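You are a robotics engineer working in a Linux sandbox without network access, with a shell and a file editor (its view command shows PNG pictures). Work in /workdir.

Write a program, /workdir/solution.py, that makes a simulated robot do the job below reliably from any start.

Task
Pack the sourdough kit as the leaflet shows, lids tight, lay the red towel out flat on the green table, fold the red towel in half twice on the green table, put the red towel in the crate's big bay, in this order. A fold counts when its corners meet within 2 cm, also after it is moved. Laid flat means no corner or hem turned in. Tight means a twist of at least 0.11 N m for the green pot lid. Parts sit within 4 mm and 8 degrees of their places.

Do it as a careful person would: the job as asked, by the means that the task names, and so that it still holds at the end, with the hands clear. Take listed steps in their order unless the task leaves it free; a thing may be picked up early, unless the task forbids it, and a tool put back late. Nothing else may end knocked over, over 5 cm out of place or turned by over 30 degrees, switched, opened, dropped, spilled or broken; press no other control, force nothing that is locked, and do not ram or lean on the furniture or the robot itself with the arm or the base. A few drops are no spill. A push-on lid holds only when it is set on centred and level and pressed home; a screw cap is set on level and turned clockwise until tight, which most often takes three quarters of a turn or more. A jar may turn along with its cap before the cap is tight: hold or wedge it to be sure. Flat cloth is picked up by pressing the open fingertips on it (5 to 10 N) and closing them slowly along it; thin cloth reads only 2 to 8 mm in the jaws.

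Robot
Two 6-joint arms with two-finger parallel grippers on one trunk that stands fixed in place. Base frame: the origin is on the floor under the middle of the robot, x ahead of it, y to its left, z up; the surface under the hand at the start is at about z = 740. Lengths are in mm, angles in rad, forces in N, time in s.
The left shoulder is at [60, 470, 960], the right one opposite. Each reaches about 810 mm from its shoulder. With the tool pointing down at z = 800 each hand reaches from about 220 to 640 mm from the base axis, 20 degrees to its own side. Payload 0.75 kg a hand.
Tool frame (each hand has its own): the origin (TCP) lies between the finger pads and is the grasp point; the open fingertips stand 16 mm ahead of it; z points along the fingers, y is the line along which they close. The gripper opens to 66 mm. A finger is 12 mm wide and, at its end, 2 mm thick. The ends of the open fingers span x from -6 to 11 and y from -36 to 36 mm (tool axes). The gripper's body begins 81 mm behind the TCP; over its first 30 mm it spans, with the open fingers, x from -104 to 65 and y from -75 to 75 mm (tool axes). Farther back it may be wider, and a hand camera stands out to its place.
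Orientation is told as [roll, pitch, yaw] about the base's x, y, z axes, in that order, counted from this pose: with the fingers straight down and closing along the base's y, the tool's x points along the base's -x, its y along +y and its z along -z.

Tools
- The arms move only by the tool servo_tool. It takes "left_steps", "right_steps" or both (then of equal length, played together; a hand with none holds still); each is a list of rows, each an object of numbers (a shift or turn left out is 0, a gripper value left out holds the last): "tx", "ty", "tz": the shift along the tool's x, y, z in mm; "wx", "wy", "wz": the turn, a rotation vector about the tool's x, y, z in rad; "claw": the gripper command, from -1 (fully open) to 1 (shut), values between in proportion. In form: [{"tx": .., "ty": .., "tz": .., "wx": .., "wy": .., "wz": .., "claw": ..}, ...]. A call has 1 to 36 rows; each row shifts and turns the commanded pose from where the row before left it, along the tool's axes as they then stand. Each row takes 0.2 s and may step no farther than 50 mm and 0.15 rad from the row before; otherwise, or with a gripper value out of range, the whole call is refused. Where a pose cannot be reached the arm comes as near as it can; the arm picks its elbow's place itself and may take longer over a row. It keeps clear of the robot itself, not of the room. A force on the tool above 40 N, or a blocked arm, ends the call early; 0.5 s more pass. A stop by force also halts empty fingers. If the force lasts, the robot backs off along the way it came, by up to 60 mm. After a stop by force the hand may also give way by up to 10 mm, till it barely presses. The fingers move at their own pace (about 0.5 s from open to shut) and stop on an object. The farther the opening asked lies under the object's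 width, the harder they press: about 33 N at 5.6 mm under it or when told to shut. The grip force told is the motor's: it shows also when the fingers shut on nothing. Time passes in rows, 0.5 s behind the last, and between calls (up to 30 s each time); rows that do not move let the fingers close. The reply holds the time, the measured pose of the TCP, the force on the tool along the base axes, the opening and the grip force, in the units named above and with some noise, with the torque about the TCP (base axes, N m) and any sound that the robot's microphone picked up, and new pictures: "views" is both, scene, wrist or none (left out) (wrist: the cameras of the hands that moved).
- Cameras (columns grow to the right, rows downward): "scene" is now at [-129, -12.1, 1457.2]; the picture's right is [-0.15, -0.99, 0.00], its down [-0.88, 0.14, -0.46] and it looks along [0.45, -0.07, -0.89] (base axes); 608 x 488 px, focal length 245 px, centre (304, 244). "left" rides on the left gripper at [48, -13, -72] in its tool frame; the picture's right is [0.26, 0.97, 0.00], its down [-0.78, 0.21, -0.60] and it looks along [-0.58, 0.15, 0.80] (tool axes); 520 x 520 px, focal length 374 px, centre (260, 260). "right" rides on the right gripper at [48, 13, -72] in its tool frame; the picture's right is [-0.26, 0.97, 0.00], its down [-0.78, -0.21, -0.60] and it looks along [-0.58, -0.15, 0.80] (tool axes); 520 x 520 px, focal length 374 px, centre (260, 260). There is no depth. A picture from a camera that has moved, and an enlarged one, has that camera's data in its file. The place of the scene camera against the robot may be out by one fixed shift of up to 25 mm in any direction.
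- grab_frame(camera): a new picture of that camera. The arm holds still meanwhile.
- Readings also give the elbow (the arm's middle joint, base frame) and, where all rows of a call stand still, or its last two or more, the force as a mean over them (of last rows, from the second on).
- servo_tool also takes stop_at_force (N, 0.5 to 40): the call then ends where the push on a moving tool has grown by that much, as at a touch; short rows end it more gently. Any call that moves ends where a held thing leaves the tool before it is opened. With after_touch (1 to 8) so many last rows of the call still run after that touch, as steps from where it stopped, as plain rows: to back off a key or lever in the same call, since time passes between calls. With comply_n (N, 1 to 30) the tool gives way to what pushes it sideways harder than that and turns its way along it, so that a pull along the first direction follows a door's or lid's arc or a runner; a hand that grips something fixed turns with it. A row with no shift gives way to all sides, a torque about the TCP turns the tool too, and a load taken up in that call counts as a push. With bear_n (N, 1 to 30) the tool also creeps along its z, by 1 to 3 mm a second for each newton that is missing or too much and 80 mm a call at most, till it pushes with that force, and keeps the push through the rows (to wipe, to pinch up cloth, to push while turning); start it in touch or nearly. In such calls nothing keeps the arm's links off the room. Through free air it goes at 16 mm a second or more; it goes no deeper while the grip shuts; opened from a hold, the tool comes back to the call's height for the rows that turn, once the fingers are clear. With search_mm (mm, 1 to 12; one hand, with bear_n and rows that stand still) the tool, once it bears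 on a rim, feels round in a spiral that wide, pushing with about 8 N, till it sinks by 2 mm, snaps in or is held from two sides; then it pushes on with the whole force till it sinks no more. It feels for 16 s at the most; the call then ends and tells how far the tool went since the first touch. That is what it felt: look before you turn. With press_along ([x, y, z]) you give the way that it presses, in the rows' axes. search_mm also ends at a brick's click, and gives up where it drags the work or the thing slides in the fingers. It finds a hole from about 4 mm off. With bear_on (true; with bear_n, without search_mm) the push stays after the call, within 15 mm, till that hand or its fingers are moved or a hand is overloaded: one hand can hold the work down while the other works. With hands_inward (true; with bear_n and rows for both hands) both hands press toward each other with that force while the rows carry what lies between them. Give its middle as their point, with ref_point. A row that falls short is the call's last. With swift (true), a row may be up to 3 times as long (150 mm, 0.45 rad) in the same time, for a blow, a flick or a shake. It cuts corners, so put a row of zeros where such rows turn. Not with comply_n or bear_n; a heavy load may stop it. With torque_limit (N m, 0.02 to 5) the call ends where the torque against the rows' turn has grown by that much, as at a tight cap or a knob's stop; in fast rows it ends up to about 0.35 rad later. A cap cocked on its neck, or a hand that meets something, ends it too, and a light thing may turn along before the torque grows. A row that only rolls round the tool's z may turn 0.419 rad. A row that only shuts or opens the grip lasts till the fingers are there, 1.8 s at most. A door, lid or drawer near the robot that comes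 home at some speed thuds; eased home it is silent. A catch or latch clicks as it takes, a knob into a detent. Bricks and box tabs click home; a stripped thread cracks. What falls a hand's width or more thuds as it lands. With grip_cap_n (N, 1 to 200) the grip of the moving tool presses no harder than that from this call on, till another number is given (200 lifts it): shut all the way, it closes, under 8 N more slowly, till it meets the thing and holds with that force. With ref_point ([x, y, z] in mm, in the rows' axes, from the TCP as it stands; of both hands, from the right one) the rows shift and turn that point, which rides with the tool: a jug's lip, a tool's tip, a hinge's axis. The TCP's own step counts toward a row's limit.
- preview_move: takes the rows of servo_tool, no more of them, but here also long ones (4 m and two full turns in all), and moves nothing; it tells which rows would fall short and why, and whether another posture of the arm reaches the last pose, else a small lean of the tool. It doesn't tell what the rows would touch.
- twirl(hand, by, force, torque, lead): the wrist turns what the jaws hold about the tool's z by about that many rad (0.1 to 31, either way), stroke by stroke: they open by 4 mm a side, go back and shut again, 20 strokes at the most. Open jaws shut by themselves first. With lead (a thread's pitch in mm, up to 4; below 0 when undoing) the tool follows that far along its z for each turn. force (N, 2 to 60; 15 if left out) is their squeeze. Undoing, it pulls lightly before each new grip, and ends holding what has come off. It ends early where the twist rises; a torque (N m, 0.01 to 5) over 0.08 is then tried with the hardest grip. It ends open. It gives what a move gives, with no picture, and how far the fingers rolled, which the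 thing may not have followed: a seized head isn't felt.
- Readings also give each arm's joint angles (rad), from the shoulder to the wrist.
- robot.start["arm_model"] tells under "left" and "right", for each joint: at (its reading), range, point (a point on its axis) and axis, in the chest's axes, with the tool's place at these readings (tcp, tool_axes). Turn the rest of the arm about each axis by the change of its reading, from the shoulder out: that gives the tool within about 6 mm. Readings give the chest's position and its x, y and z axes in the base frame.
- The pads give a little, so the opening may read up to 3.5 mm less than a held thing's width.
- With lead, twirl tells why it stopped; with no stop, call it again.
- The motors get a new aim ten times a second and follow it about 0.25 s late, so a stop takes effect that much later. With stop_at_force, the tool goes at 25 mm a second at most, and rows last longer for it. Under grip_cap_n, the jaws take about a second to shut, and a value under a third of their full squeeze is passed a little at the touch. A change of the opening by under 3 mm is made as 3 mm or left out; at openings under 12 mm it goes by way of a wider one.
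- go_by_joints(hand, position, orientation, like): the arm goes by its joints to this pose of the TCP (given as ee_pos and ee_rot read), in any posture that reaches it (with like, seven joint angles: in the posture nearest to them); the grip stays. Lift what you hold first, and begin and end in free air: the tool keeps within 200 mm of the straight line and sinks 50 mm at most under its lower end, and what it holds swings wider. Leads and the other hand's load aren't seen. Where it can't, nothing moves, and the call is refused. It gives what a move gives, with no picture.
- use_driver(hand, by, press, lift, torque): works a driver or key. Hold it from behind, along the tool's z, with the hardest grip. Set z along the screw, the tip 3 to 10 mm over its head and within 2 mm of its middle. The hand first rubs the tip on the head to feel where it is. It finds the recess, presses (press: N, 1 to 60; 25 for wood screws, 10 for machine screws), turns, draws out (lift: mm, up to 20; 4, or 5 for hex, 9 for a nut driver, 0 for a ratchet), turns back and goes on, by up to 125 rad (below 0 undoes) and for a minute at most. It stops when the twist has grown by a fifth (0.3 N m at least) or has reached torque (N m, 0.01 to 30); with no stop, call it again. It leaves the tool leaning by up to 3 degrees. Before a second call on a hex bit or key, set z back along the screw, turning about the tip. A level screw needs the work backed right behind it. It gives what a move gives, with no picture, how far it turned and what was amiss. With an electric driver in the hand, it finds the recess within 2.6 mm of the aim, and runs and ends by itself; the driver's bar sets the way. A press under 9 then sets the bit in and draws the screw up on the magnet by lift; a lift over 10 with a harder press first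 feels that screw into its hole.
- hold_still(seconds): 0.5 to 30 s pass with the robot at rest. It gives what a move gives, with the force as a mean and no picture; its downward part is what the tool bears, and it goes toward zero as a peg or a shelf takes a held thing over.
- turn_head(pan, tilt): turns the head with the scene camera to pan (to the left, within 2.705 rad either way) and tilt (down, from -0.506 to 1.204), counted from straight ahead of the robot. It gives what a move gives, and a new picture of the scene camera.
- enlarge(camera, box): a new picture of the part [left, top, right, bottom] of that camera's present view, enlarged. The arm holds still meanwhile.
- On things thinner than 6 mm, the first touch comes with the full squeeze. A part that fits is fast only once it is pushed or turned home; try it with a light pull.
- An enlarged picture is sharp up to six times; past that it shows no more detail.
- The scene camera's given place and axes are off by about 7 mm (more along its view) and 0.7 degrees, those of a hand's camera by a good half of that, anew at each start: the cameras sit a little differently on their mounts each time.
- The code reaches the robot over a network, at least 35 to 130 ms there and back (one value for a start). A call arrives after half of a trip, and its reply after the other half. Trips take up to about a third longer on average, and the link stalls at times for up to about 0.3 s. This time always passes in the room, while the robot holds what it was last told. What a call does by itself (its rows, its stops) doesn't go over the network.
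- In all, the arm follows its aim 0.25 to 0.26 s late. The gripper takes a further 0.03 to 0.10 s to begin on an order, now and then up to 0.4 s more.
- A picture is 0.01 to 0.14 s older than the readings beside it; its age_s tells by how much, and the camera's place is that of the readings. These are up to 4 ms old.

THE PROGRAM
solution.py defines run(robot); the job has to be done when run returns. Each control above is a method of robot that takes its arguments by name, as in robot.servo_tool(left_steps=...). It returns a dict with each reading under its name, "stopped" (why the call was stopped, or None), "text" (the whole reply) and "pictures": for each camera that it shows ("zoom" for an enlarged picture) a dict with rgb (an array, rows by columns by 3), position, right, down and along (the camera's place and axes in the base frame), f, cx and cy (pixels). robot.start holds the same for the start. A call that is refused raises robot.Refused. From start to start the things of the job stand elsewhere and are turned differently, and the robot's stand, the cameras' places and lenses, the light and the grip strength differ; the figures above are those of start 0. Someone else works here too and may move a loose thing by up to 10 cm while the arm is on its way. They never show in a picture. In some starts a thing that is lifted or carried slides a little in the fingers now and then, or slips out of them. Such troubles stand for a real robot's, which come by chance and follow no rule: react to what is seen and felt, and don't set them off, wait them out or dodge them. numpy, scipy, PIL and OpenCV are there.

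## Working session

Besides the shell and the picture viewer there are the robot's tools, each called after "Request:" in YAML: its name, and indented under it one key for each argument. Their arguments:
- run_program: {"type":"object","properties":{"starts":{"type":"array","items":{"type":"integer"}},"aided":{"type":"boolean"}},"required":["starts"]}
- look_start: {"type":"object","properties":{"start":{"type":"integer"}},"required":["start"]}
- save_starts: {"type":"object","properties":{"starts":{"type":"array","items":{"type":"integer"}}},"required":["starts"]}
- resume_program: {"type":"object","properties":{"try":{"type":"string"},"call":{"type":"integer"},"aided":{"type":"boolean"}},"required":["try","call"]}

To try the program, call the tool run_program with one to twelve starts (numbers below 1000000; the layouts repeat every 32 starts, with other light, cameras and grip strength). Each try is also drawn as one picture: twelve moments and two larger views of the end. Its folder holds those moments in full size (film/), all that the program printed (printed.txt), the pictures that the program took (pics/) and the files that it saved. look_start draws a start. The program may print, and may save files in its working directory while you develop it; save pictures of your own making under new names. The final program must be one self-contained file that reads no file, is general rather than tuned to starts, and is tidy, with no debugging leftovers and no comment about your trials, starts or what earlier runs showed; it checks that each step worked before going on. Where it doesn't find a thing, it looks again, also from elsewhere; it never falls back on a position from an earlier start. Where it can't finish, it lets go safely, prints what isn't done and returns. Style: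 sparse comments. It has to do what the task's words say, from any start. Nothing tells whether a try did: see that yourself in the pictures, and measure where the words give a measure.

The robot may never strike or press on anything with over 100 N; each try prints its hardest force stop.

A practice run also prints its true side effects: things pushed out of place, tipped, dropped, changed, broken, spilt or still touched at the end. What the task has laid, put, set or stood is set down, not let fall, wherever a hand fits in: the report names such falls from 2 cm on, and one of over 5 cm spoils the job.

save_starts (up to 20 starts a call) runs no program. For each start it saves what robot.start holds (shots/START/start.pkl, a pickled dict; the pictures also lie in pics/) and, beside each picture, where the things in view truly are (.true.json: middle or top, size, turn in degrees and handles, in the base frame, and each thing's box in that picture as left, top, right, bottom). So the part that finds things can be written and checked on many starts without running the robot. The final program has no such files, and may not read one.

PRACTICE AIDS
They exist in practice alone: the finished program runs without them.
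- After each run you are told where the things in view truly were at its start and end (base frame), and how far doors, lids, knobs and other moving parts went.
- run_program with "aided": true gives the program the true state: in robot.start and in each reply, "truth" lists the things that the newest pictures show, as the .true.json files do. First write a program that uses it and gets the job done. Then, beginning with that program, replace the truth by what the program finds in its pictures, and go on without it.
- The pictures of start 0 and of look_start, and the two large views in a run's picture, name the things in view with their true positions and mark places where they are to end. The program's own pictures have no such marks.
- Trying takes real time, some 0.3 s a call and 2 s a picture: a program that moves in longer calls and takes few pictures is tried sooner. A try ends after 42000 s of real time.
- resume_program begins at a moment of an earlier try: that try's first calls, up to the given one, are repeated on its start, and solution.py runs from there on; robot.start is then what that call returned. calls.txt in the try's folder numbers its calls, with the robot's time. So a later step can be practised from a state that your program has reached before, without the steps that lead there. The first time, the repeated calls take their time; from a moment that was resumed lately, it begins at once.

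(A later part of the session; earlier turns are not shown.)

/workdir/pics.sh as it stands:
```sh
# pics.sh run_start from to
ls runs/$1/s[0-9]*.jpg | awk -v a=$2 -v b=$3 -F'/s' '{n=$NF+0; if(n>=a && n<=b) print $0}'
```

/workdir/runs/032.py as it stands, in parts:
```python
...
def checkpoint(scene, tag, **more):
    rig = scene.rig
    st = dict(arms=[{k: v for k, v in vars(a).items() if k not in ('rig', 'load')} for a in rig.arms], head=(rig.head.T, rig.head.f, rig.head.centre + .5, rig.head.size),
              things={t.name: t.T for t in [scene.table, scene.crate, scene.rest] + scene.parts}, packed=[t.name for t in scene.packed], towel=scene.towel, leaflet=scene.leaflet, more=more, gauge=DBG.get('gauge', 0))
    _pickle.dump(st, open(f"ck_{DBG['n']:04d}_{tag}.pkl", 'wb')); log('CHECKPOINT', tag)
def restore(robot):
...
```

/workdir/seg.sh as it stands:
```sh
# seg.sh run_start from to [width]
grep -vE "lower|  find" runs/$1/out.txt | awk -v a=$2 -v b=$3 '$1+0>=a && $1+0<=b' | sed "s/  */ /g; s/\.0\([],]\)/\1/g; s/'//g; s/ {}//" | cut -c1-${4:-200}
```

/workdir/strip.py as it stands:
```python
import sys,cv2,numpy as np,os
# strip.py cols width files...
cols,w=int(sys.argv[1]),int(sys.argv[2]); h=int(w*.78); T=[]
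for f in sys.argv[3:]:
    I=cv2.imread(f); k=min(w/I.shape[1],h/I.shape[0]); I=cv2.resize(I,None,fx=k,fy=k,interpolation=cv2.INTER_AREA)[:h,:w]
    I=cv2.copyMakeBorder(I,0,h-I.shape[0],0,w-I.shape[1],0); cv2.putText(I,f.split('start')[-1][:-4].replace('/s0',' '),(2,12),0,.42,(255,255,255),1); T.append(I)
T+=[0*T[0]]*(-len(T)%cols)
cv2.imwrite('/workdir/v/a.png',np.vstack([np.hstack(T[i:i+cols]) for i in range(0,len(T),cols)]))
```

Request:
run_program:
  starts: [1,10,14,19,24,25,33,42,46,51,56,57]
  aided: true

```text
start 1: the program ran to its end; ended at 771 s after 499 calls; force stops 0; side effects: sk towel is still touched; picture: runs/032_start1/film.png
truly, at the start (base frame, mm): sourdough kit crate middle [490.0, -236.0, 758.0], turned -83.0 degrees; starter pot middle [565.0, 334.0, 771.0], turned 120.0 degrees; flour pot middle [285.0, 454.0, 768.0], turned 164.0 degrees; seed pot middle [365.0, 254.0, 765.0], turned -178.0 degrees; salt pot middle [483.0, 188.0, 762.0], turned 87.0 degrees; round flour brush middle [568.0, 572.0, 768.0], turned -79.0 degrees; small bowl scraper middle [391.0, 368.0, 776.0], turned -114.0 degrees; green pot lid middle [267.0, 318.0, 747.0], turned -103.0 degrees; yellow pot lid middle [583.0, 444.0, 747.0], turned 42.0 degrees; purple pot lid middle [459.0, 266.0, 747.0], turned 72.0 degrees; blue pot lid middle [424.0, 461.0, 747.0], turned -175.0 degrees; red towel middle [380.0, 82.0, 759.0], its own corners [[431.0, 131.0, 741.0], [500.0, 34.0, 741.0], [301.0, 73.0, 741.0], [285.0, 195.0, 751.0]], 27% lying open; green table top [550.0, 80.0, 740.0], turned -90.0 degrees; crate's big bay top [551.0, -229.0, 745.0], turned -83.0 degrees; scraper rest middle [391.0, 368.0, 749.0], turned -114.0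 degrees; sourdough kit leaflet middle [765.0, 449.0, 873.0], turned -89.0 degrees
truly, at the end (base frame, mm): sourdough kit crate middle [480.0, -365.0, 758.0], turned -2.0 degrees; starter pot middle [619.0, 378.0, 771.0], turned 130.0 degrees; flour pot middle [285.0, 454.0, 768.0], turned 164.0 degrees; seed pot middle [395.0, 259.0, 765.0], turned -157.0 degrees; salt pot middle [216.0, -24.0, 759.0], turned -90.0 degrees; round flour brush middle [568.0, 572.0, 768.0], turned -79.0 degrees; small bowl scraper middle [391.0, 368.0, 776.0], turned -114.0 degrees; green pot lid middle [265.0, 320.0, 747.0], turned -105.0 degrees; yellow pot lid middle [583.0, 444.0, 747.0], turned 42.0 degrees; purple pot lid middle [450.0, 268.0, 747.0], turned 66.0 degrees; blue pot lid middle [424.0, 461.0, 747.0], turned -175.0 degrees; red towel middle [612.0, 95.0, 892.0], its own corners [[660.0, 299.0, 746.0], [615.0, 231.0, 1015.0], [617.0, -66.0, 1021.0], [618.0, -78.0, 744.0]], 19% lying open; green table top [550.0, 80.0, 740.0], turned -90.0 degrees; crate's big bay top [482.0, -303.0, 745.0], turned -2.0 degrees; sourdough kit leaflet middle [765.0, 449.0, 873.0], turned -89.0 degrees; scraper rest middle [391.0, 368.0, 749.0], turned -114.0 degrees

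start 10: the program ran to its end; ended at 876 s after 537 calls; force stops 0; side effects: sk towel is still touched; picture: runs/032_start10/film.png
truly, at the start (base frame, mm): sourdough kit crate middle [568.0, -272.0, 758.0], turned 57.0 degrees; starter pot middle [577.0, 436.0, 771.0], turned -83.0 degrees; flour pot middle [328.0, 559.0, 768.0], turned 99.0 degrees; seed pot middle [663.0, 446.0, 765.0], turned -128.0 degrees; salt pot middle [674.0, 184.0, 762.0], turned -143.0 degrees; round flour brush middle [582.0, 232.0, 768.0], turned -7.0 degrees; small bowl scraper middle [305.0, 435.0, 776.0], turned -86.0 degrees; green pot lid middle [409.0, 451.0, 747.0], turned -75.0 degrees; yellow pot lid middle [494.0, 332.0, 747.0], turned 78.0 degrees; purple pot lid middle [353.0, 287.0, 747.0], turned -14.0 degrees; blue pot lid middle [599.0, 100.0, 747.0], turned 80.0 degrees; red towel middle [406.0, 58.0, 758.0], its own corners [[461.0, 75.0, 741.0], [524.0, 0.0, 759.0], [342.0, 39.0, 741.0], [322.0, 189.0, 741.0]], 29% lying open; green table top [600.0, 80.0, 740.0], turned -90.0 degrees; crate's big bay top [516.0, -238.0, 745.0], turned 57.0 degrees; scraper rest middle [305.0, 435.0, 749.0], turned -86.0 degrees
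truly, at the end (base frame, mm): sourdough kit crate middle [539.0, -355.0, 758.0], turned 3.0 degrees; starter pot middle [577.0, 436.0, 771.0], turned -83.0 degrees; flour pot middle [328.0, 559.0, 768.0], turned 99.0 degrees; seed pot middle [663.0, 446.0, 765.0], turned -128.0 degrees; salt pot middle [674.0, 184.0, 762.0], turned -143.0 degrees; round flour brush middle [628.0, 230.0, 768.0], turned -12.0 degrees; small bowl scraper middle [305.0, 435.0, 776.0], turned -86.0 degrees; green pot lid middle [409.0, 451.0, 747.0], turned -75.0 degrees; yellow pot lid middle [494.0, 332.0, 747.0], turned 78.0 degrees; purple pot lid middle [344.0, 281.0, 747.0], turned -39.0 degrees; blue pot lid middle [637.0, 42.0, 747.0], turned -167.0 degrees; red towel middle [425.0, 100.0, 744.0], its own corners [[296.0, 275.0, 742.0], [533.0, 273.0, 745.0], [565.0, -40.0, 746.0], [274.0, -111.0, 741.0]], 88% lying open; green table top [600.0, 80.0, 740.0], turned -90.0 degrees; crate's big bay top [536.0, -293.0, 745.0], turned 3.0 degrees; scraper rest middle [305.0, 435.0, 749.0], turned -86.0 degrees; sourdough kit leaflet middle [820.0, 445.0, 873.0], turned -90.0 degrees

start 14: the program ran to its end; ended at 882 s after 548 calls; force stops 0; side effects: sk salt lid is still touched; sk towel is still touched; picture: runs/032_start14/film.png
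truly, at the start (base frame, mm): sourdough kit crate middle [533.0, -249.0, 758.0], turned 106.0 degrees; starter pot middle [410.0, 528.0, 771.0], turned -30.0 degrees; flour pot middle [666.0, 341.0, 768.0], turned -68.0 degrees; seed pot middle [610.0, 205.0, 765.0], turned -128.0 degrees; salt pot middle [410.0, 261.0, 762.0], turned -25.0 degrees; round flour brush middle [473.0, 168.0, 768.0], turned -22.0 degrees; small bowl scraper middle [498.0, 427.0, 776.0], turned -117.0 degrees; green pot lid middle [407.0, 407.0, 747.0], turned -116.0 degrees; yellow pot lid middle [573.0, 306.0, 747.0], turned -132.0 degrees; purple pot lid middle [506.0, 518.0, 747.0], turned -146.0 degrees; blue pot lid middle [336.0, 192.0, 747.0], turned 119.0 degrees; red towel middle [431.0, 15.0, 759.0], its own corners [[496.0, 45.0, 741.0], [542.0, -48.0, 754.0], [368.0, 11.0, 741.0], [378.0, 126.0, 741.0]], 26% lying open; green table top [600.0, 30.0, 740.0], turned -90.0 degrees; crate's big bay top [473.0, -267.0, 745.0], turned 106.0 degrees; scraper rest middle [498.0, 427.0, 749.0], turned -117.0 degrees
truly, at the end (base frame, mm): sourdough kit crate middle [478.0, -416.0, 758.0], turned -5.0 degrees; starter pot middle [410.0, 528.0, 771.0], turned -30.0 degrees; flour pot middle [666.0, 341.0, 768.0], turned -68.0 degrees; seed pot middle [647.0, 211.0, 765.0], turned -153.0 degrees; salt pot middle [413.0, 265.0, 762.0], turned -25.0 degrees; round flour brush middle [477.0, 155.0, 768.0], turned -7.0 degrees; small bowl scraper middle [498.0, 427.0, 776.0], turned -117.0 degrees; green pot lid middle [407.0, 407.0, 747.0], turned -116.0 degrees; yellow pot lid middle [575.0, 310.0, 747.0], turned -130.0 degrees; purple pot lid middle [506.0, 518.0, 747.0],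 turned -146.0 degrees; red towel middle [505.0, 24.0, 990.0], its own corners [[457.0, -145.0, 1103.0], [473.0, -141.0, 809.0], [583.0, 218.0, 856.0], [522.0, 168.0, 1097.0]], 19% lying open; green table top [600.0, 30.0, 740.0], turned -90.0 degrees; crate's big bay top [483.0, -354.0, 745.0], turned -5.0 degrees

start 19: the program ran to its end; ended at 798 s after 487 calls; force stops 1, the hardest at 40 N; side effects: sk towel is still touched; picture: runs/032_start19/film.png
truly, at the start (base frame, mm): sourdough kit crate middle [523.0, -243.0, 758.0], turned -8.0 degrees; starter pot middle [507.0, 463.0, 771.0], turned -70.0 degrees; flour pot middle [617.0, 337.0, 768.0], turned -67.0 degrees; seed pot middle [313.0, 436.0, 765.0], turned 38.0 degrees; salt pot middle [504.0, 292.0, 762.0], turned 145.0 degrees; round flour brush middle [321.0, 536.0, 768.0], turned -17.0 degrees; small bowl scraper middle [409.0, 494.0, 776.0], turned -111.0 degrees; green pot lid middle [493.0, 608.0, 747.0], turned -147.0 degrees; yellow pot lid middle [386.0, 390.0, 747.0], turned 11.0 degrees; purple pot lid middle [316.0, 273.0, 747.0], turned -110.0 degrees; blue pot lid middle [479.0, 227.0, 747.0], turned 174.0 degrees; red towel middle [401.0, 97.0, 755.0], its own corners [[465.0, 110.0, 741.0], [517.0, 21.0, 751.0], [347.0, 81.0, 741.0], [334.0, 221.0, 741.0]], 31% lying open; green table top [600.0, 80.0, 740.0], turned -90.0 degrees; crate's big bay top [531.0, -182.0, 745.0], turned -8.0 degrees; scraper rest middle [409.0, 494.0, 749.0], turned -111.0 degrees
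truly, at the end (base frame, mm): sourdough kit crate middle [485.0, -268.0, 758.0], turned 14.0 degrees; starter pot middle [507.0, 463.0, 771.0], turned -70.0 degrees; flour pot middle [628.0, 355.0, 768.0], turned -68.0 degrees; seed pot middle [313.0, 436.0, 765.0], turned 38.0 degrees; salt pot middle [527.0, 313.0, 762.0], turned 174.0 degrees; round flour brush middle [321.0, 536.0, 768.0], turned -17.0 degrees; small bowl scraper middle [409.0, 494.0, 776.0], turned -111.0 degrees; green pot lid middle [493.0, 608.0, 747.0], turned -147.0 degrees; yellow pot lid middle [386.0, 390.0, 747.0], turned 11.0 degrees; purple pot lid middle [379.0, 197.0, 747.0], turned -131.0 degrees; blue pot lid middle [435.0, 206.0, 747.0], turned 172.0 degrees; red towel middle [433.0, 37.0, 747.0], its own corners [[521.0, -41.0, 751.0], [546.0, -28.0, 747.0], [544.0, -30.0, 746.0], [455.0, -1.0, 741.0]], 25% lying open; green table top [600.0, 80.0, 740.0], turned -90.0 degrees; crate's big bay top [470.0, -208.0, 745.0], turned 14.0 degrees; scraper rest middle [409.0, 494.0, 749.0], turned -111.0 degrees; sourdough kit leaflet middle [792.0, 396.0, 873.0], turned -88.0 degrees

start 24: the program ran to its end; ended at 858 s after 536 calls; force stops 1, the hardest at 40 N; side effects: sk towel is still touched; picture: runs/032_start24/film.png
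truly, at the start (base frame, mm): sourdough kit crate middle [583.0, -329.0, 758.0], turned -77.0 degrees; starter pot middle [635.0, 429.0, 771.0], turned 6.0 degrees; flour pot middle [442.0, 267.0, 768.0], turned -20.0 degrees; seed pot middle [557.0, 608.0, 765.0], turned -48.0 degrees; salt pot middle [660.0, 233.0, 762.0], turned 145.0 degrees; round flour brush middle [335.0, 227.0, 768.0], turned -151.0 degrees; small bowl scraper middle [409.0, 360.0, 776.0], turned -108.0 degrees; green pot lid middle [370.0, 484.0, 747.0], turned 160.0 degrees; yellow pot lid middle [547.0, 422.0, 747.0], turned 76.0 degrees; purple pot lid middle [665.0, 522.0, 747.0], turned -2.0 degrees; blue pot lid middle [513.0, 318.0, 747.0], turned -115.0 degrees; red towel middle [457.0, 50.0, 759.0], its own corners [[503.0, 94.0, 741.0], [580.0, 6.0, 756.0], [388.0, 29.0, 741.0], [386.0, 153.0, 742.0]], 26% lying open; green table top [600.0, 80.0, 740.0], turned -90.0 degrees; crate's big bay top [643.0, -315.0, 745.0], turned -77.0 degrees; scraper rest middle [409.0, 360.0, 749.0], turned -108.0 degrees
truly, at the end (base frame, mm): sourdough kit crate middle [462.0, -379.0, 758.0], turned -2.0 degrees; starter pot middle [635.0, 429.0, 771.0], turned 6.0 degrees; flour pot middle [459.0, 285.0, 768.0], turned 4.0 degrees; seed pot middle [557.0, 608.0, 765.0], turned -48.0 degrees; salt pot middle [660.0, 233.0, 762.0], turned 145.0 degrees; round flour brush middle [255.0, 313.0, 768.0], turned -140.0 degrees; small bowl scraper middle [406.0, 361.0, 776.0], turned -108.0 degrees; green pot lid middle [370.0, 484.0, 747.0], turned 160.0 degrees; yellow pot lid middle [547.0, 422.0, 747.0], turned 76.0 degrees; purple pot lid middle [665.0, 522.0, 747.0], turned -2.0 degrees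; blue pot lid middle [513.0, 318.0, 747.0], turned -115.0 degrees; red towel middle [441.0, 59.0, 1122.0], its own corners [[434.0, 5.0, 1147.0], [433.0, -58.0, 1151.0], [385.0, 200.0, 1052.0], [403.0, 179.0, 1056.0]], 18% lying open; green table top [600.0, 80.0, 740.0], turned -90.0 degrees; crate's big bay top [465.0, -317.0, 745.0], turned -2.0 degrees

start 25: the program ran to its end; ended at 911 s after 543 calls; force stops 0; side effects: sk salt lid on the floor; sk towel is still touched; picture: runs/032_start25/film.png
truly, at the start (base frame, mm): sourdough kit crate middle [510.0, -326.0, 758.0], turned 10.0 degrees; starter pot middle [543.0, 408.0, 771.0], turned -92.0 degrees; flour pot middle [418.0, 555.0, 768.0], turned 7.0 degrees; seed pot middle [624.0, -38.0, 765.0], turned -146.0 degrees; salt pot middle [527.0, 245.0, 762.0], turned 169.0 degrees; round flour brush middle [556.0, 111.0, 768.0], turned 45.0 degrees; small bowl scraper middle [444.0, 366.0, 776.0], turned -104.0 degrees; green pot lid middle [362.0, 474.0, 747.0], turned -27.0 degrees; yellow pot lid middle [515.0, 491.0, 747.0], turned 162.0 degrees; purple pot lid middle [382.0, 247.0, 747.0], turned -64.0 degrees; blue pot lid middle [270.0, 189.0, 747.0], turned -93.0 degrees; red towel middle [422.0, 44.0, 758.0], its own corners [[470.0, 84.0, 741.0], [540.0, -6.0, 747.0], [340.0, 28.0, 741.0], [365.0, 164.0, 742.0]], 26% lying open; green table top [600.0, 30.0, 740.0], turned -90.0 degrees; crate's big bay top [499.0, -264.0, 745.0], turned 10.0 degrees; scraper rest middle [444.0, 366.0, 749.0], turned -104.0 degrees
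truly, at the end (base frame, mm): sourdough kit crate middle [560.0, -412.0, 758.0], turned 6.0 degrees; starter pot middle [543.0, 408.0, 771.0], turned -92.0 degrees; flour pot middle [418.0, 555.0, 768.0], turned 7.0 degrees; seed pot middle [626.0, -38.0, 765.0], turned -146.0 degrees; salt pot middle [545.0, 267.0, 759.0], turned 85.0 degrees; round flour brush middle [620.0, 108.0, 768.0], turned 47.0 degrees; small bowl scraper middle [439.0, 391.0, 776.0], turned -94.0 degrees; green pot lid middle [362.0, 474.0, 747.0], turned -27.0 degrees; yellow pot lid middle [515.0, 491.0, 747.0], turned 162.0 degrees; purple pot lid middle [361.0, 182.0, 747.0], turned -109.0 degrees; red towel middle [495.0, -105.0, 781.0], its own corners [[476.0, -57.0, 757.0], [335.0, -67.0, 748.0], [415.0, 23.0, 757.0], [570.0, -140.0, 831.0]], 25% lying open; green table top [600.0, 30.0, 740.0], turned -90.0 degrees; crate's big bay top [554.0, -350.0, 745.0], turned 6.0 degrees; scraper rest middle [442.0, 390.0, 749.0], turned -94.0 degrees

start 33: the program ran to its end; ended at 937 s after 592 calls; force stops 2, the hardest at 61 N; side effects: sk towel is still touched; picture: runs/032_start33/film.png
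truly, at the start (base frame, mm): sourdough kit crate middle [490.0, -236.0, 758.0], turned -83.0 degrees; starter pot middle [565.0, 334.0, 771.0], turned 120.0 degrees; flour pot middle [285.0, 454.0, 768.0], turned 164.0 degrees; seed pot middle [365.0, 254.0, 765.0], turned -178.0 degrees; salt pot middle [483.0, 188.0, 762.0], turned 87.0 degrees; round flour brush middle [568.0, 572.0, 768.0], turned -79.0 degrees; small bowl scraper middle [391.0, 368.0, 776.0], turned -114.0 degrees; green pot lid middle [267.0, 318.0, 747.0], turned -103.0 degrees; yellow pot lid middle [583.0, 444.0, 747.0], turned 42.0 degrees; purple pot lid middle [459.0, 266.0, 747.0], turned 72.0 degrees; blue pot lid middle [424.0, 461.0, 747.0], turned -175.0 degrees; red towel middle [380.0, 82.0, 759.0], its own corners [[431.0, 131.0, 741.0], [500.0, 34.0, 741.0], [301.0, 73.0, 741.0], [285.0, 195.0, 751.0]], 27% lying open; green table top [550.0, 80.0, 740.0], turned -90.0 degrees; crate's big bay top [551.0, -229.0, 745.0], turned -83.0 degrees; scraper rest middle [391.0, 368.0, 749.0], turned -114.0 degrees
truly, at the end (base frame, mm): sourdough kit crate middle [470.0, -374.0, 758.0], turned -3.0 degrees; starter pot middle [573.0, 363.0, 771.0], turned 131.0 degrees; flour pot middle [285.0, 454.0, 768.0], turned 164.0 degrees; seed pot middle [369.0, 261.0, 765.0], turned 179.0 degrees; salt pot middle [468.0, 184.0, 762.0], turned 89.0 degrees; round flour brush middle [568.0, 572.0, 768.0], turned -79.0 degrees; small bowl scraper middle [391.0, 368.0, 776.0], turned -114.0 degrees; green pot lid middle [267.0, 318.0, 747.0], turned -103.0 degrees; yellow pot lid middle [583.0, 444.0, 747.0], turned 42.0 degrees; purple pot lid middle [476.0, 267.0, 747.0], turned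 78.0 degrees; blue pot lid middle [424.0, 461.0, 747.0], turned -175.0 degrees; red towel middle [538.0, 68.0, 754.0], its own corners [[608.0, -26.0, 778.0], [459.0, 22.0, 771.0], [352.0, 191.0, 741.0], [597.0, 166.0, 744.0]], 36% lying open; green table top [550.0, 80.0, 740.0], turned -90.0 degrees; crate's big bay top [473.0, -312.0, 745.0], turned -3.0 degrees; scraper rest middle [391.0, 368.0, 749.0], turned -114.0 degrees; sourdough kit leaflet middle [765.0, 449.0, 873.0], turned -89.0 degrees

start 42: the program ran to its end; ended at 858 s after 533 calls; force stops 0; side effects: sk towel is still touched; picture: runs/032_start42/film.png
truly, at the start (base frame, mm): sourdough kit crate middle [568.0, -272.0, 758.0], turned 57.0 degrees; starter pot middle [577.0, 436.0, 771.0], turned -83.0 degrees; flour pot middle [328.0, 559.0, 768.0], turned 99.0 degrees; seed pot middle [663.0, 446.0, 765.0], turned -128.0 degrees; salt pot middle [674.0, 184.0, 762.0], turned -143.0 degrees; round flour brush middle [582.0, 232.0, 768.0], turned -7.0 degrees; small bowl scraper middle [305.0, 435.0, 776.0], turned -86.0 degrees; green pot lid middle [409.0, 451.0, 747.0], turned -75.0 degrees; yellow pot lid middle [494.0, 332.0, 747.0], turned 78.0 degrees; purple pot lid middle [353.0, 287.0, 747.0], turned -14.0 degrees; blue pot lid middle [599.0, 100.0, 747.0], turned 80.0 degrees; red towel middle [406.0, 58.0, 758.0], its own corners [[461.0, 75.0, 741.0], [524.0, 0.0, 759.0], [342.0, 39.0, 741.0], [322.0, 189.0, 741.0]], 29% lying open; green table top [600.0, 80.0, 740.0], turned -90.0 degrees; crate's big bay top [516.0, -238.0, 745.0], turned 57.0 degrees; scraper rest middle [305.0, 435.0, 749.0], turned -86.0 degrees
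truly, at the end (base frame, mm): sourdough kit crate middle [541.0, -355.0, 758.0], turned 6.0 degrees; starter pot middle [577.0, 436.0, 771.0], turned -83.0 degrees; flour pot middle [328.0, 559.0, 768.0], turned 99.0 degrees; seed pot middle [663.0, 446.0, 765.0], turned -128.0 degrees; salt pot middle [674.0, 184.0, 762.0], turned -143.0 degrees; round flour brush middle [640.0, 233.0, 768.0], turned -10.0 degrees; small bowl scraper middle [305.0, 435.0, 776.0], turned -86.0 degrees; green pot lid middle [409.0, 451.0, 747.0], turned -75.0 degrees; purple pot lid middle [363.0, 281.0, 747.0], turned -12.0 degrees; blue pot lid middle [631.0, 89.0, 747.0], turned 101.0 degrees; red towel middle [502.0, -71.0, 755.0], its own corners [[471.0, -164.0, 746.0], [519.0, 42.0, 741.0], [413.0, -4.0, 753.0], [517.0, -132.0, 741.0]], 24% lying open; green table top [600.0, 80.0, 740.0], turned -90.0 degrees; crate's big bay top [534.0, -293.0, 745.0], turned 6.0 degrees

start 46: the program ran to its end; ended at 938 s after 577 calls; force stops 0; side effects: sk seed is still touched; sk towel is still touched; picture: runs/032_start46/film.png
truly, at the start (base frame, mm): sourdough kit crate middle [533.0, -249.0, 758.0], turned 106.0 degrees; starter pot middle [410.0, 528.0, 771.0], turned -30.0 degrees; flour pot middle [666.0, 341.0, 768.0], turned -68.0 degrees; seed pot middle [610.0, 205.0, 765.0], turned -128.0 degrees; salt pot middle [410.0, 261.0, 762.0], turned -25.0 degrees; round flour brush middle [473.0, 168.0, 768.0], turned -22.0 degrees; small bowl scraper middle [498.0, 427.0, 776.0], turned -117.0 degrees; green pot lid middle [407.0, 407.0, 747.0], turned -116.0 degrees; yellow pot lid middle [573.0, 306.0, 747.0], turned -132.0 degrees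; purple pot lid middle [506.0, 518.0, 747.0], turned -146.0 degrees; blue pot lid middle [336.0, 192.0, 747.0], turned 119.0 degrees; red towel middle [431.0, 15.0, 759.0], its own corners [[496.0, 45.0, 741.0], [542.0, -48.0, 754.0], [368.0, 11.0, 741.0], [378.0, 126.0, 741.0]], 26% lying open; green table top [600.0, 30.0, 740.0], turned -90.0 degrees; crate's big bay top [473.0, -267.0, 745.0], turned 106.0 degrees
truly, at the end (base frame, mm): sourdough kit crate middle [474.0, -412.0, 758.0], turned -2.0 degrees; starter pot middle [410.0, 528.0, 771.0], turned -30.0 degrees; flour pot middle [666.0, 341.0, 768.0], turned -68.0 degrees; seed pot middle [559.0, 216.0, 780.0], turned -122.0 degrees; salt pot middle [410.0, 261.0, 762.0], turned -25.0 degrees; round flour brush middle [574.0, 115.0, 768.0], turned 24.0 degrees; small bowl scraper middle [498.0, 427.0, 776.0], turned -117.0 degrees; green pot lid middle [407.0, 407.0, 747.0], turned -116.0 degrees; yellow pot lid middle [575.0, 310.0, 747.0], turned -132.0 degrees; purple pot lid middle [506.0, 518.0, 747.0], turned -146.0 degrees; blue pot lid middle [286.0, 249.0, 747.0], turned 112.0 degrees; red towel middle [466.0, 18.0, 746.0], its own corners [[295.0, -176.0, 745.0], [574.0, -141.0, 744.0], [576.0, 185.0, 759.0], [328.0, 216.0, 741.0]], 74% lying open; green table top [600.0, 30.0, 740.0], turned -90.0 degrees; crate's big bay top [476.0, -350.0, 745.0], turned -2.0 degrees; scraper rest middle [498.0, 427.0, 749.0], turned -117.0 degrees; sourdough kit leaflet middle [834.0, 360.0, 873.0], turned -90.0 degrees

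start 51: the program ran to its end; ended at 763 s after 483 calls; force stops 1, the hardest at 40 N; side effects: sk towel is still touched; picture: runs/032_start51/film.png
truly, at the start (base frame, mm): sourdough kit crate middle [523.0, -243.0, 758.0], turned -8.0 degrees; starter pot middle [507.0, 463.0, 771.0], turned -70.0 degrees; flour pot middle [617.0, 337.0, 768.0], turned -67.0 degrees; seed pot middle [313.0, 436.0, 765.0], turned 38.0 degrees; salt pot middle [504.0, 292.0, 762.0], turned 145.0 degrees; round flour brush middle [321.0, 536.0, 768.0], turned -17.0 degrees; small bowl scraper middle [409.0, 494.0, 776.0], turned -111.0 degrees; green pot lid middle [493.0, 608.0, 747.0], turned -147.0 degrees; yellow pot lid middle [386.0, 390.0, 747.0], turned 11.0 degrees; purple pot lid middle [316.0, 273.0, 747.0], turned -110.0 degrees; blue pot lid middle [479.0, 227.0, 747.0], turned 174.0 degrees; red towel middle [401.0, 97.0, 755.0], its own corners [[465.0, 110.0, 741.0], [517.0, 21.0, 751.0], [347.0, 81.0, 741.0], [334.0, 221.0, 741.0]], 31% lying open; green table top [600.0, 80.0, 740.0], turned -90.0 degrees; crate's big bay top [531.0, -182.0, 745.0], turned -8.0 degrees; scraper rest middle [409.0, 494.0, 749.0], turned -111.0 degrees; sourdough kit leaflet middle [792.0, 396.0, 873.0], turned -88.0 degrees
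truly, at the end (base frame, mm): sourdough kit crate middle [534.0, -363.0, 758.0], turned 1.0 degrees; starter pot middle [507.0, 463.0, 771.0], turned -70.0 degrees; flour pot middle [635.0, 351.0, 768.0], turned -70.0 degrees; seed pot middle [313.0, 436.0, 765.0], turned 38.0 degrees; salt pot middle [504.0, 292.0, 762.0], turned 145.0 degrees; round flour brush middle [321.0, 536.0, 768.0], turned -17.0 degrees; small bowl scraper middle [409.0, 494.0, 776.0], turned -111.0 degrees; green pot lid middle [493.0, 608.0, 747.0], turned -147.0 degrees; yellow pot lid middle [386.0, 390.0, 747.0], turned 11.0 degrees; purple pot lid middle [388.0, 272.0, 747.0], turned -111.0 degrees; blue pot lid middle [448.0, 157.0, 747.0], turned 131.0 degrees; red towel middle [47.0, 6.0, 978.0], its own corners [[116.0, 202.0, 834.0], [43.0, 144.0, 1105.0], [47.0, -157.0, 1102.0], [76.0, -182.0, 845.0]], 26% lying open; green table top [600.0, 80.0, 740.0], turned -90.0 degrees; crate's big bay top [533.0, -301.0, 745.0], turned 1.0 degrees

start 56: the program ran to its end; ended at 854 s after 505 calls; force stops 5, the hardest at 90 N; side effects: sk towel is still touched; picture: runs/032_start56/film.png
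truly, at the start (base frame, mm): sourdough kit crate middle [583.0, -329.0, 758.0], turned -77.0 degrees; starter pot middle [635.0, 429.0, 771.0], turned 6.0 degrees; flour pot middle [443.0, 267.0, 768.0], turned -20.0 degrees; seed pot middle [557.0, 608.0, 765.0], turned -48.0 degrees; salt pot middle [660.0, 233.0, 762.0], turned 145.0 degrees; round flour brush middle [335.0, 227.0, 768.0], turned -151.0 degrees; small bowl scraper middle [409.0, 360.0, 776.0], turned -108.0 degrees; green pot lid middle [370.0, 484.0, 747.0], turned 160.0 degrees; yellow pot lid middle [547.0, 421.0, 747.0], turned 76.0 degrees; purple pot lid middle [665.0, 522.0, 747.0], turned -2.0 degrees; blue pot lid middle [513.0, 318.0, 747.0], turned -115.0 degrees; red towel middle [457.0, 50.0, 759.0], its own corners [[503.0, 93.0, 741.0], [580.0, 6.0, 756.0], [388.0, 29.0, 741.0], [386.0, 153.0, 742.0]], 26% lying open; green table top [600.0, 80.0, 740.0], turned -90.0 degrees; crate's big bay top [643.0, -315.0, 745.0], turned -77.0 degrees; scraper rest middle [409.0, 360.0, 749.0], turned -108.0 degrees
truly, at the end (base frame, mm): sourdough kit crate middle [453.0, -379.0, 758.0], turned 2.0 degrees; starter pot middle [635.0, 429.0, 771.0], turned 6.0 degrees; flour pot middle [443.0, 267.0, 768.0], turned -20.0 degrees; seed pot middle [557.0, 608.0, 765.0], turned -48.0 degrees; round flour brush middle [415.0, 190.0, 768.0], turned -124.0 degrees; small bowl scraper middle [409.0, 360.0, 776.0], turned -108.0 degrees; green pot lid middle [370.0, 484.0, 747.0], turned 160.0 degrees; yellow pot lid middle [547.0, 421.0, 747.0], turned 76.0 degrees; purple pot lid middle [665.0, 522.0, 747.0], turned -2.0 degrees; blue pot lid middle [513.0, 318.0, 747.0], turned -115.0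 degrees; red towel middle [307.0, -7.0, 1037.0], its own corners [[282.0, 168.0, 1153.0], [319.0, 184.0, 883.0], [369.0, -197.0, 883.0], [277.0, -161.0, 1154.0]], 24% lying open; crate's big bay top [451.0, -317.0, 745.0], turned 2.0 degrees

start 57: the program ran to its end; ended at 908 s after 554 calls; force stops 0; side effects: sk salt lid on the floor; picture: runs/032_start57/film.png
truly, at the start (base frame, mm): sourdough kit crate middle [510.0, -326.0, 758.0], turned 10.0 degrees; starter pot middle [543.0, 408.0, 771.0], turned -92.0 degrees; flour pot middle [418.0, 555.0, 768.0], turned 7.0 degrees; seed pot middle [624.0, -38.0, 765.0], turned -146.0 degrees; salt pot middle [527.0, 245.0, 762.0], turned 169.0 degrees; round flour brush middle [556.0, 111.0, 768.0], turned 45.0 degrees; small bowl scraper middle [444.0, 366.0, 776.0], turned -104.0 degrees; green pot lid middle [362.0, 474.0, 747.0], turned -27.0 degrees; yellow pot lid middle [515.0, 491.0, 747.0], turned 162.0 degrees; purple pot lid middle [382.0, 247.0, 747.0], turned -64.0 degrees; blue pot lid middle [270.0, 189.0, 747.0], turned -93.0 degrees; red towel middle [422.0, 44.0, 758.0], its own corners [[470.0, 84.0, 741.0], [540.0, -6.0, 747.0], [340.0, 28.0, 741.0], [365.0, 164.0, 742.0]], 26% lying open; green table top [600.0, 30.0, 740.0], turned -90.0 degrees; crate's big bay top [499.0, -264.0, 745.0], turned 10.0 degrees; scraper rest middle [444.0, 366.0, 749.0], turned -104.0 degrees
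truly, at the end (base frame, mm): sourdough kit crate middle [537.0, -413.0, 758.0], turned 0.0 degrees; starter pot middle [543.0, 408.0, 771.0], turned -92.0 degrees; flour pot middle [418.0, 555.0, 768.0], turned 7.0 degrees; seed pot middle [619.0, -39.0, 765.0], turned -149.0 degrees; salt pot middle [535.0, 251.0, 762.0], turned 169.0 degrees; round flour brush middle [617.0, 110.0, 768.0], turned 45.0 degrees; small bowl scraper middle [446.0, 365.0, 776.0], turned -104.0 degrees; green pot lid middle [362.0, 474.0, 747.0], turned -27.0 degrees; yellow pot lid middle [515.0, 491.0, 747.0], turned 162.0 degrees; purple pot lid middle [464.0, 249.0, 747.0], turned -55.0 degrees; red towel middle [444.0, 29.0, 743.0], its own corners [[267.0, -165.0, 741.0], [609.0, -143.0, 743.0], [628.0, 211.0, 741.0], [273.0, 223.0, 743.0]], 94% lying open; green table top [600.0, 30.0, 740.0], turned -90.0 degrees; crate's big bay top [537.0, -351.0, 745.0], turned 0.0 degrees; scraper rest middle [444.0, 366.0, 749.0], turned -104.0 degrees; sourdough kit leaflet middle [816.0, 388.0, 873.0], turned -86.0 degrees
```

```bash
cd /workdir && for n in 1 10 14 19 24 25 33 42 46 51 56 57; do echo "== $n: $(grep -E 'CHECKPOINT|TROUBLE|SPREAD|TOWEL|CAP|EXCEPTION|gauge' runs/032_start$n/out.txt | sed 's/CHECKPOINT/CK/; s/SPREAD //; s/TROUBLE the/T:/; s/  */ /g' | awk '{$2=""; printf "%s | ", $0}' | cut -c1-900)"; done
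```

```text
== 1: 10  gauge [ 3.1 8.5 -0. ] | 29  gauge [-6.2 1.2 -0.9] | 117  CK aside | 302  T: towel cannot be reached | 315  T: towel cannot be reached | 406  N | 435  X | 459  X | 483  X | 499  CAP | 
== 10: 10  gauge [ 2.2 -5.7 -0. ] | 29  gauge [-3. -2.1 -0.1] | 75  CK aside | 140  N | 196  CK flat | 230  CK fold1 | 276  CK fetched | 314  TOWEL T: second fold is uneven | 344  CK aside | 501  N | 526  F | 537  CAP | 
== 14: 10  gauge [ -7.2 -10.3 -0. ] | 29  gauge [ 1.4 1.8 -0.3] | 115  CK aside | 199  N | 226  F | 248  N | 290  F | 312  N | 336  F | 358  N | 537  N | 548  CAP | 
== 19: 10  gauge [-16.6 -4.2 -0. ] | 29  gauge [-5.8 -1.8 -0.5] | 57  CK aside | 314  N | 358  CK flat | 393  CK fold1 | 440  CK fetched | 471  CK fold2 | 487  CAP | 
== 24: 10  gauge [-6.5 12. -0. ] | 29  gauge [-1.5 -3. -0. ] | 97  CK aside | 183  N | 208  T: towel slipped out of the fingers | 402  N | 429  X | 471  CK flat | 501  TOWEL TROUBLE an arm is held up | 510  CK aside | 536  CAP | 
== 25: 10  gauge [-8.5 -9.5 -0. ] | 29  gauge [-2.9 -3.9 -0.5] | 55  CK aside | 177  N | 219  F | 259  N | 301  F | 344  CK flat | 378  CK fold1 | 404  CK fetched | 435  TOWEL T: second fold is uneven | 466  CK aside | 513  T: towel cannot be reached | 526  T: towel cannot be reached | 539  T: towel cannot be reached | 543  CAP | 
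== 33: 10  gauge [18.6 5.6 -0. ] | 29  gauge [-6.3 0.8 -0.7] | 95  CK aside | 163  N | 198  X | 232  F | 282  N | 327  F | 370  N | 395  F | 502  T: towel slipped out of the fingers | 592  CAP | 
== 42: 10  gauge [-3.5 -1.3 -0. ] | 29  gauge [-2.6 -2. -0.1] | 75  CK aside | 262  N | 304  CK flat | 338  CK fold1 | 384  CK fetched | 425  TOWEL T: second fold is uneven | 476  CK aside | 533  CAP | 
== 46: 10  gauge [21.2 -1. -0. ] | 29  gauge [ 1.3 1.6 -0.2] | 114  CK aside | 264  N | 291  F | 338  N | 388  X | 412  F | 447  N | 482  F | 577  CAP | 
== 51: 10  gauge [ 6. 11.2 -0. ] | 29  gauge [-4.9 -1.3 -0.2] | 55  CK aside | 424  N | 469  X | 483  CAP | 
== 56: 10  gauge [ 0.4 8.1 -0. ] | 29  gauge [-2.3 -3.7 -0.3] | 93  CK aside | 177  N | 202  T: towel slipped out of the fingers | 315  N | 342  X | 367  X | 400  X | 425  X | 459  F | 491  N | 505  CAP | 
== 57: 10  gauge [-14.2 0.1 -0. ] | 29  gauge [-2.8 -4. -0.4] | 54  CK aside | 161  N | 203  F | 246  CK flat | 272  CK fold1 | 297  CK fetched | 333  TOWEL T: second fold is uneven | 362  CK aside | 434  N | 479  F | 527  N | 554  CAP | 
```

```bash
cd /workdir && for a in "10 196 314" "19 358 487"; do set -- $a; echo "=== $1"; bash seg.sh 032_start$1 $2 $3 170 | grep -vE "sight|moved True|TRUE" | head -60; done
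```

```text
=== 10
196 300s look area 1.013 flaw 13.2 [393.2 345.6 391.9 367.8] [[269, -117], [615, -108], [621, 283], [253, 275]] [([615, 286], 84), ([260, 276], 93), ([264, -114], 87), ([
196 300s CLOTH [[267, -113, 744], [619, -106, 741], [613, 285, 747], [261, 277, 746]] 0.99 758.0
196 300s NEATEN -1 [False False False False] True True 393 True
196 300s CHECKPOINT flat
198 300s look area 1.011 flaw 12.3 [392.6 348. 391.3 366.3] [[269, -117], [617, -108], [619, 283], [252, 274]] [([616, 284], 81), ([259, 275], 93), ([265, -115], 86), ([6
198 300s CLOTH [[267, -113, 744], [619, -106, 741], [613, 285, 747], [261, 277, 746]] 0.99 758.0
205 312s pinch left [443.7 261.3 742. ] lean 0 [-2.6 -0.5 -1.6] 9.5 50.0 9
205 312s pinch right [445.6 -94.6 742. ] lean 0 [-0.6 1.7 -0.6] 2.2 50.0 9
208 316s CLOTH lifted [[454, -112, 792], [454, -101, 792], [457, 291, 812], [438, 280, 799]] 0.07 973.0
212 331s CLOTH hung [[625, 39, 750], [652, 53, 764], [466, 400, 764], [457, 382, 751]] 0.12 926.0
214 335s CLOTH laid [[614, 24, 741], [611, 29, 743], [433, 385, 749], [444, 379, 741]] 0.49 771.0
222 347s look area 0.492 flaw 7.7 [399. 175.9 396.1 171.2] [[452, -50], [608, 31], [433, 386], [280, 309]] [([423, 386], 102), ([286, 311], 90), ([460, -48], 85), ([606, 
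222 347s CLOTH [[612, 29, 741], [609, 34, 743], [424, 387, 746], [437, 380, 741]] 0.51 762.0
226 354s smoothed [(left, array([-1.4, 31.2, -0.6]), 62.2)]
230 359s look area 0.493 flaw 8.4 [395.3 176.1 396.8 173.5] [[452, -50], [608, 30], [434, 386], [280, 305]] [([606, 28], 89), ([424, 385], 100), ([286, 307], 92), ([458, 
230 359s CLOTH [[612, 29, 741], [609, 34, 743], [424, 386, 746], [437, 379, 741]] 0.51 762.0
230 359s fold1 [33 34 32 34 33 34 35 34 35 37 39 38 41 41]
230 359s CHECKPOINT fold1
236 359s drag [ 527.4 -172.6 777.7] [-60.1 103.9 0. -0. 0. 11.2] 116.0441091008532 26.181561685065894 crate to [ 467.6 -265.9 740. ]
245 374s drawn [ 4.8 -9.8 -4.5] 6.0 [-9.6, -12.9, -0.1]
256 383s drag [ 353.4 -323.8 777.7] [ 23. -19.3 0. -0. -0. 4.1] 28.84204519577977 16.35507803591699 crate to [ 488. -283.7 740. ]
265 398s drawn [-2.2 1.5 -1.8] 6.0 [-7, 0.3, 2.2]
276 408s CHECKPOINT fetched
278 408s look area 0.495 flaw 7.9 [396.7 176.5 396. 173.5] [[452, -50], [609, 30], [435, 386], [280, 307]] [([425, 385], 99), ([287, 309], 93), ([460, -48], 86), ([606, 2
278 408s CLOTH [[612, 29, 741], [609, 34, 743], [424, 386, 746], [437, 379, 741]] 0.51 762.0
285 423s ! servo_tool {stopped: stopped in row 2 (left hand): the held thing left the tool; the commanded pose is now the measured one}
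287 432s pinch left [502.7 194.8 742. ] lean 22 [-0.8 0.6 1. ] 7.8 34.2 20
287 432s pinch right [379.6 129.8 742. ] lean 38 [2.2 1.3 2.6] 2.0 34.2 20
288 434s ! servo_tool {right hand out of reach, approached as far as the arm can: row 1 (row 1: the arm is stretched; short by 0.0 mm and 0.052 rad)}
290 443s pinch right [379.6 129.8 742. ] lean 38 [2.9 1.3 2.5] 8.0 50.0 23
293 448s CLOTH lifted [[538, 218, 807], [546, 210, 823], [509, 239, 809], [519, 228, 807]] 0.07 999.0
300 490s CLOTH hung [[434, -140, 746], [524, -52, 828], [459, -120, 867], [415, -126, 746]] 0.11 961.0
303 505s CLOTH over [[434, -140, 746], [549, -69, 769], [493, 41, 741], [415, -126, 746]] 0.21 900.0
305 508s CLOTH laid [[363, -127, 789], [535, -27, 741], [492, 86, 741], [354, -118, 781]] 0.31 789.0
314 521s look area 0.316 flaw 91.5 [247.7 344.4 205.3 213.4] [[267, -186], [543, 20], [470, 212], [327, 53]] [([476, 179], 87), ([329, 95], 119), ([290, -85], 111), ([382
314 521s CLOTH [[361, -112, 783], [535, -24, 741], [495, 90, 741], [341, -118, 756]] 0.33 783.0
314 521s TOWEL TROUBLE the second fold is uneven
=== 19
358 587s look area 0.989 flaw 7.8 [393.6 347.8 391.4 352.9] [[259, -114], [607, -102], [594, 288], [242, 278]] [([595, 286], 93), ([247, 279], 96), ([266, -112], 97), ([6
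358 587s CLOTH [[618, -99, 747], [270, -110, 748], [254, 281, 743], [586, 280, 758]] 0.97 763.0
358 587s NEATEN -1 [False False False False] True True 389 True
358 587s CHECKPOINT flat
360 587s look area 0.986 flaw 7.7 [393. 347.3 390.9 352.5] [[259, -114], [606, -102], [593, 288], [241, 277]] [([594, 286], 92), ([247, 279], 96), ([265, -112], 97), ([61
360 587s CLOTH [[618, -99, 747], [270, -110, 748], [254, 281, 743], [586, 280, 758]] 0.97 763.0
368 605s pinch left [426.4 263.4 742. ] lean 0 [ 0.3 -0.5 -0.3] 7.4 50.0 9
368 605s pinch right [444.2 -90.1 742. ] lean 0 [1.2 1.6 0.1] 9.9 50.0 9
371 609s CLOTH lifted [[451, -106, 810], [431, -97, 784], [418, 292, 797], [447, 270, 832]] 0.08 978.0
375 624s CLOTH hung [[648, 45, 776], [628, 45, 752], [464, 397, 749], [488, 386, 786]] 0.09 932.0
377 628s CLOTH laid [[587, 10, 747], [608, 35, 741], [428, 380, 741], [407, 347, 760]] 0.47 773.0
385 640s look area 0.494 flaw 16.0 [382.3 179.9 403.7 172. ] [[442, -47], [608, 22], [434, 386], [285, 300]] [([421, 377], 89), ([273, 293], 75), ([439, -51], 83), ([604,
385 640s CLOTH [[587, 13, 749], [607, 36, 741], [428, 380, 741], [407, 349, 760]] 0.51 767.0
389 648s smoothed [(left, array([-0.2, 29.6, -0.3]), 61.9)]
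393 653s look area 0.495 flaw 16.0 [384.7 180.6 400.6 171.5] [[441, -48], [607, 22], [435, 383], [284, 302]] [([423, 376], 89), ([275, 296], 78), ([439, -51], 82), ([604,
393 653s CLOTH [[587, 13, 749], [607, 36, 741], [431, 379, 741], [408, 348, 760]] 0.51 767.0
393 653s fold1 [56 52 50 50 48 54 54 50 46 48 55 59 58 60]
393 653s CHECKPOINT fold1
399 653s drag [ 527.5 -172.5 777.7] [-103.4 86.6 0. 0. 0. 15.2] 122.92366427578608 11.019947958806508 crate to [ 476.1 -271.3 740. ]
409 670s drawn [ 5.7 -9.7 -4.2] 5.9 [11, 6.2, -6.3]
420 679s drag [466.2 -81.2 777.7] [-2.6 14.8 0. 0. 0. 0.2] 15.428786684941032 14.401956371317564 crate to [ 474.3 -263.3 740. ]
429 694s drawn [ 7. -6.8 -3.5] 5.8 [-9.9, -12.4, -0.1]
440 704s CHECKPOINT fetched
442 704s look area 0.496 flaw 15.7 [385.1 180.9 400.7 171.9] [[442, -48], [608, 22], [436, 384], [284, 302]] [([425, 377], 89), ([275, 296], 76), ([439, -52], 81), ([605,
442 704s CLOTH [[587, 13, 749], [607, 36, 741], [431, 379, 741], [408, 348, 760]] 0.51 767.0
450 726s pinch left [501. 194.8 742. ] lean 22 [ 2. -1.7 1.6] 7.0 50.0 20
450 726s pinch right [377.9 127.8 742. ] lean 34 [2.1 4.5 4.1] 7.8 50.0 20
453 731s CLOTH lifted [[508, 158, 802], [523, 195, 799], [506, 227, 796], [478, 220, 819]] 0.07 997.0
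457 749s CLOTH hung [[498, -87, 782], [524, -82, 809], [407, -87, 871], [458, -109, 846]] 0.09 954.0
460 764s CLOTH over [[539, -102, 756], [558, -77, 750], [551, -44, 777], [455, -74, 779]] 0.18 895.0
462 767s CLOTH laid [[520, -39, 751], [544, -26, 746], [541, -29, 745], [452, 1, 741]] 0.26 770.0
471 780s look area 0.264 flaw 17.5 [192.4 187.3 211.4 178.3] [[362, -80], [542, -29], [483, 173], [317, 107]] [([495, 157], 105), ([314, 110], 92), ([356, -78], 84), ([54
471 780s CLOTH [[522, -35, 751], [545, -21, 746], [542, -24, 745], [453, 4, 741]] 0.28 758.0
471 780s CHECKPOINT fold2
479 780s look area 0.263 flaw 17.6 [191.8 186.6 211. 177.7] [[360, -79], [540, -29], [481, 173], [317, 106]] [([493, 157], 106), ([312, 109], 91), ([356, -78], 83), ([540
479 780s CLOTH [[522, -35, 751], [545, -21, 746], [542, -24, 745], [453, 4, 741]] 0.28 758.0
487 798s CAP
```

```bash
cd /workdir && python3 strip.py 5 380 $(bash pics.sh 032_start10 195 314) && bash pics.sh 032_start10 195 314
```

```text
runs/032_start10/s0196_look.jpg
runs/032_start10/s0198_look.jpg
runs/032_start10/s0208_lifted.jpg
runs/032_start10/s0212_hung.jpg
runs/032_start10/s0214_laid.jpg
runs/032_start10/s0222_look.jpg
runs/032_start10/s0230_look.jpg
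runs/032_start10/s0278_look.jpg
runs/032_start10/s0293_lifted.jpg
runs/032_start10/s0300_hung.jpg
runs/032_start10/s0303_over.jpg
runs/032_start10/s0305_laid.jpg
runs/032_start10/s0305_laid_left.jpg
runs/032_start10/s0314_look.jpg
```

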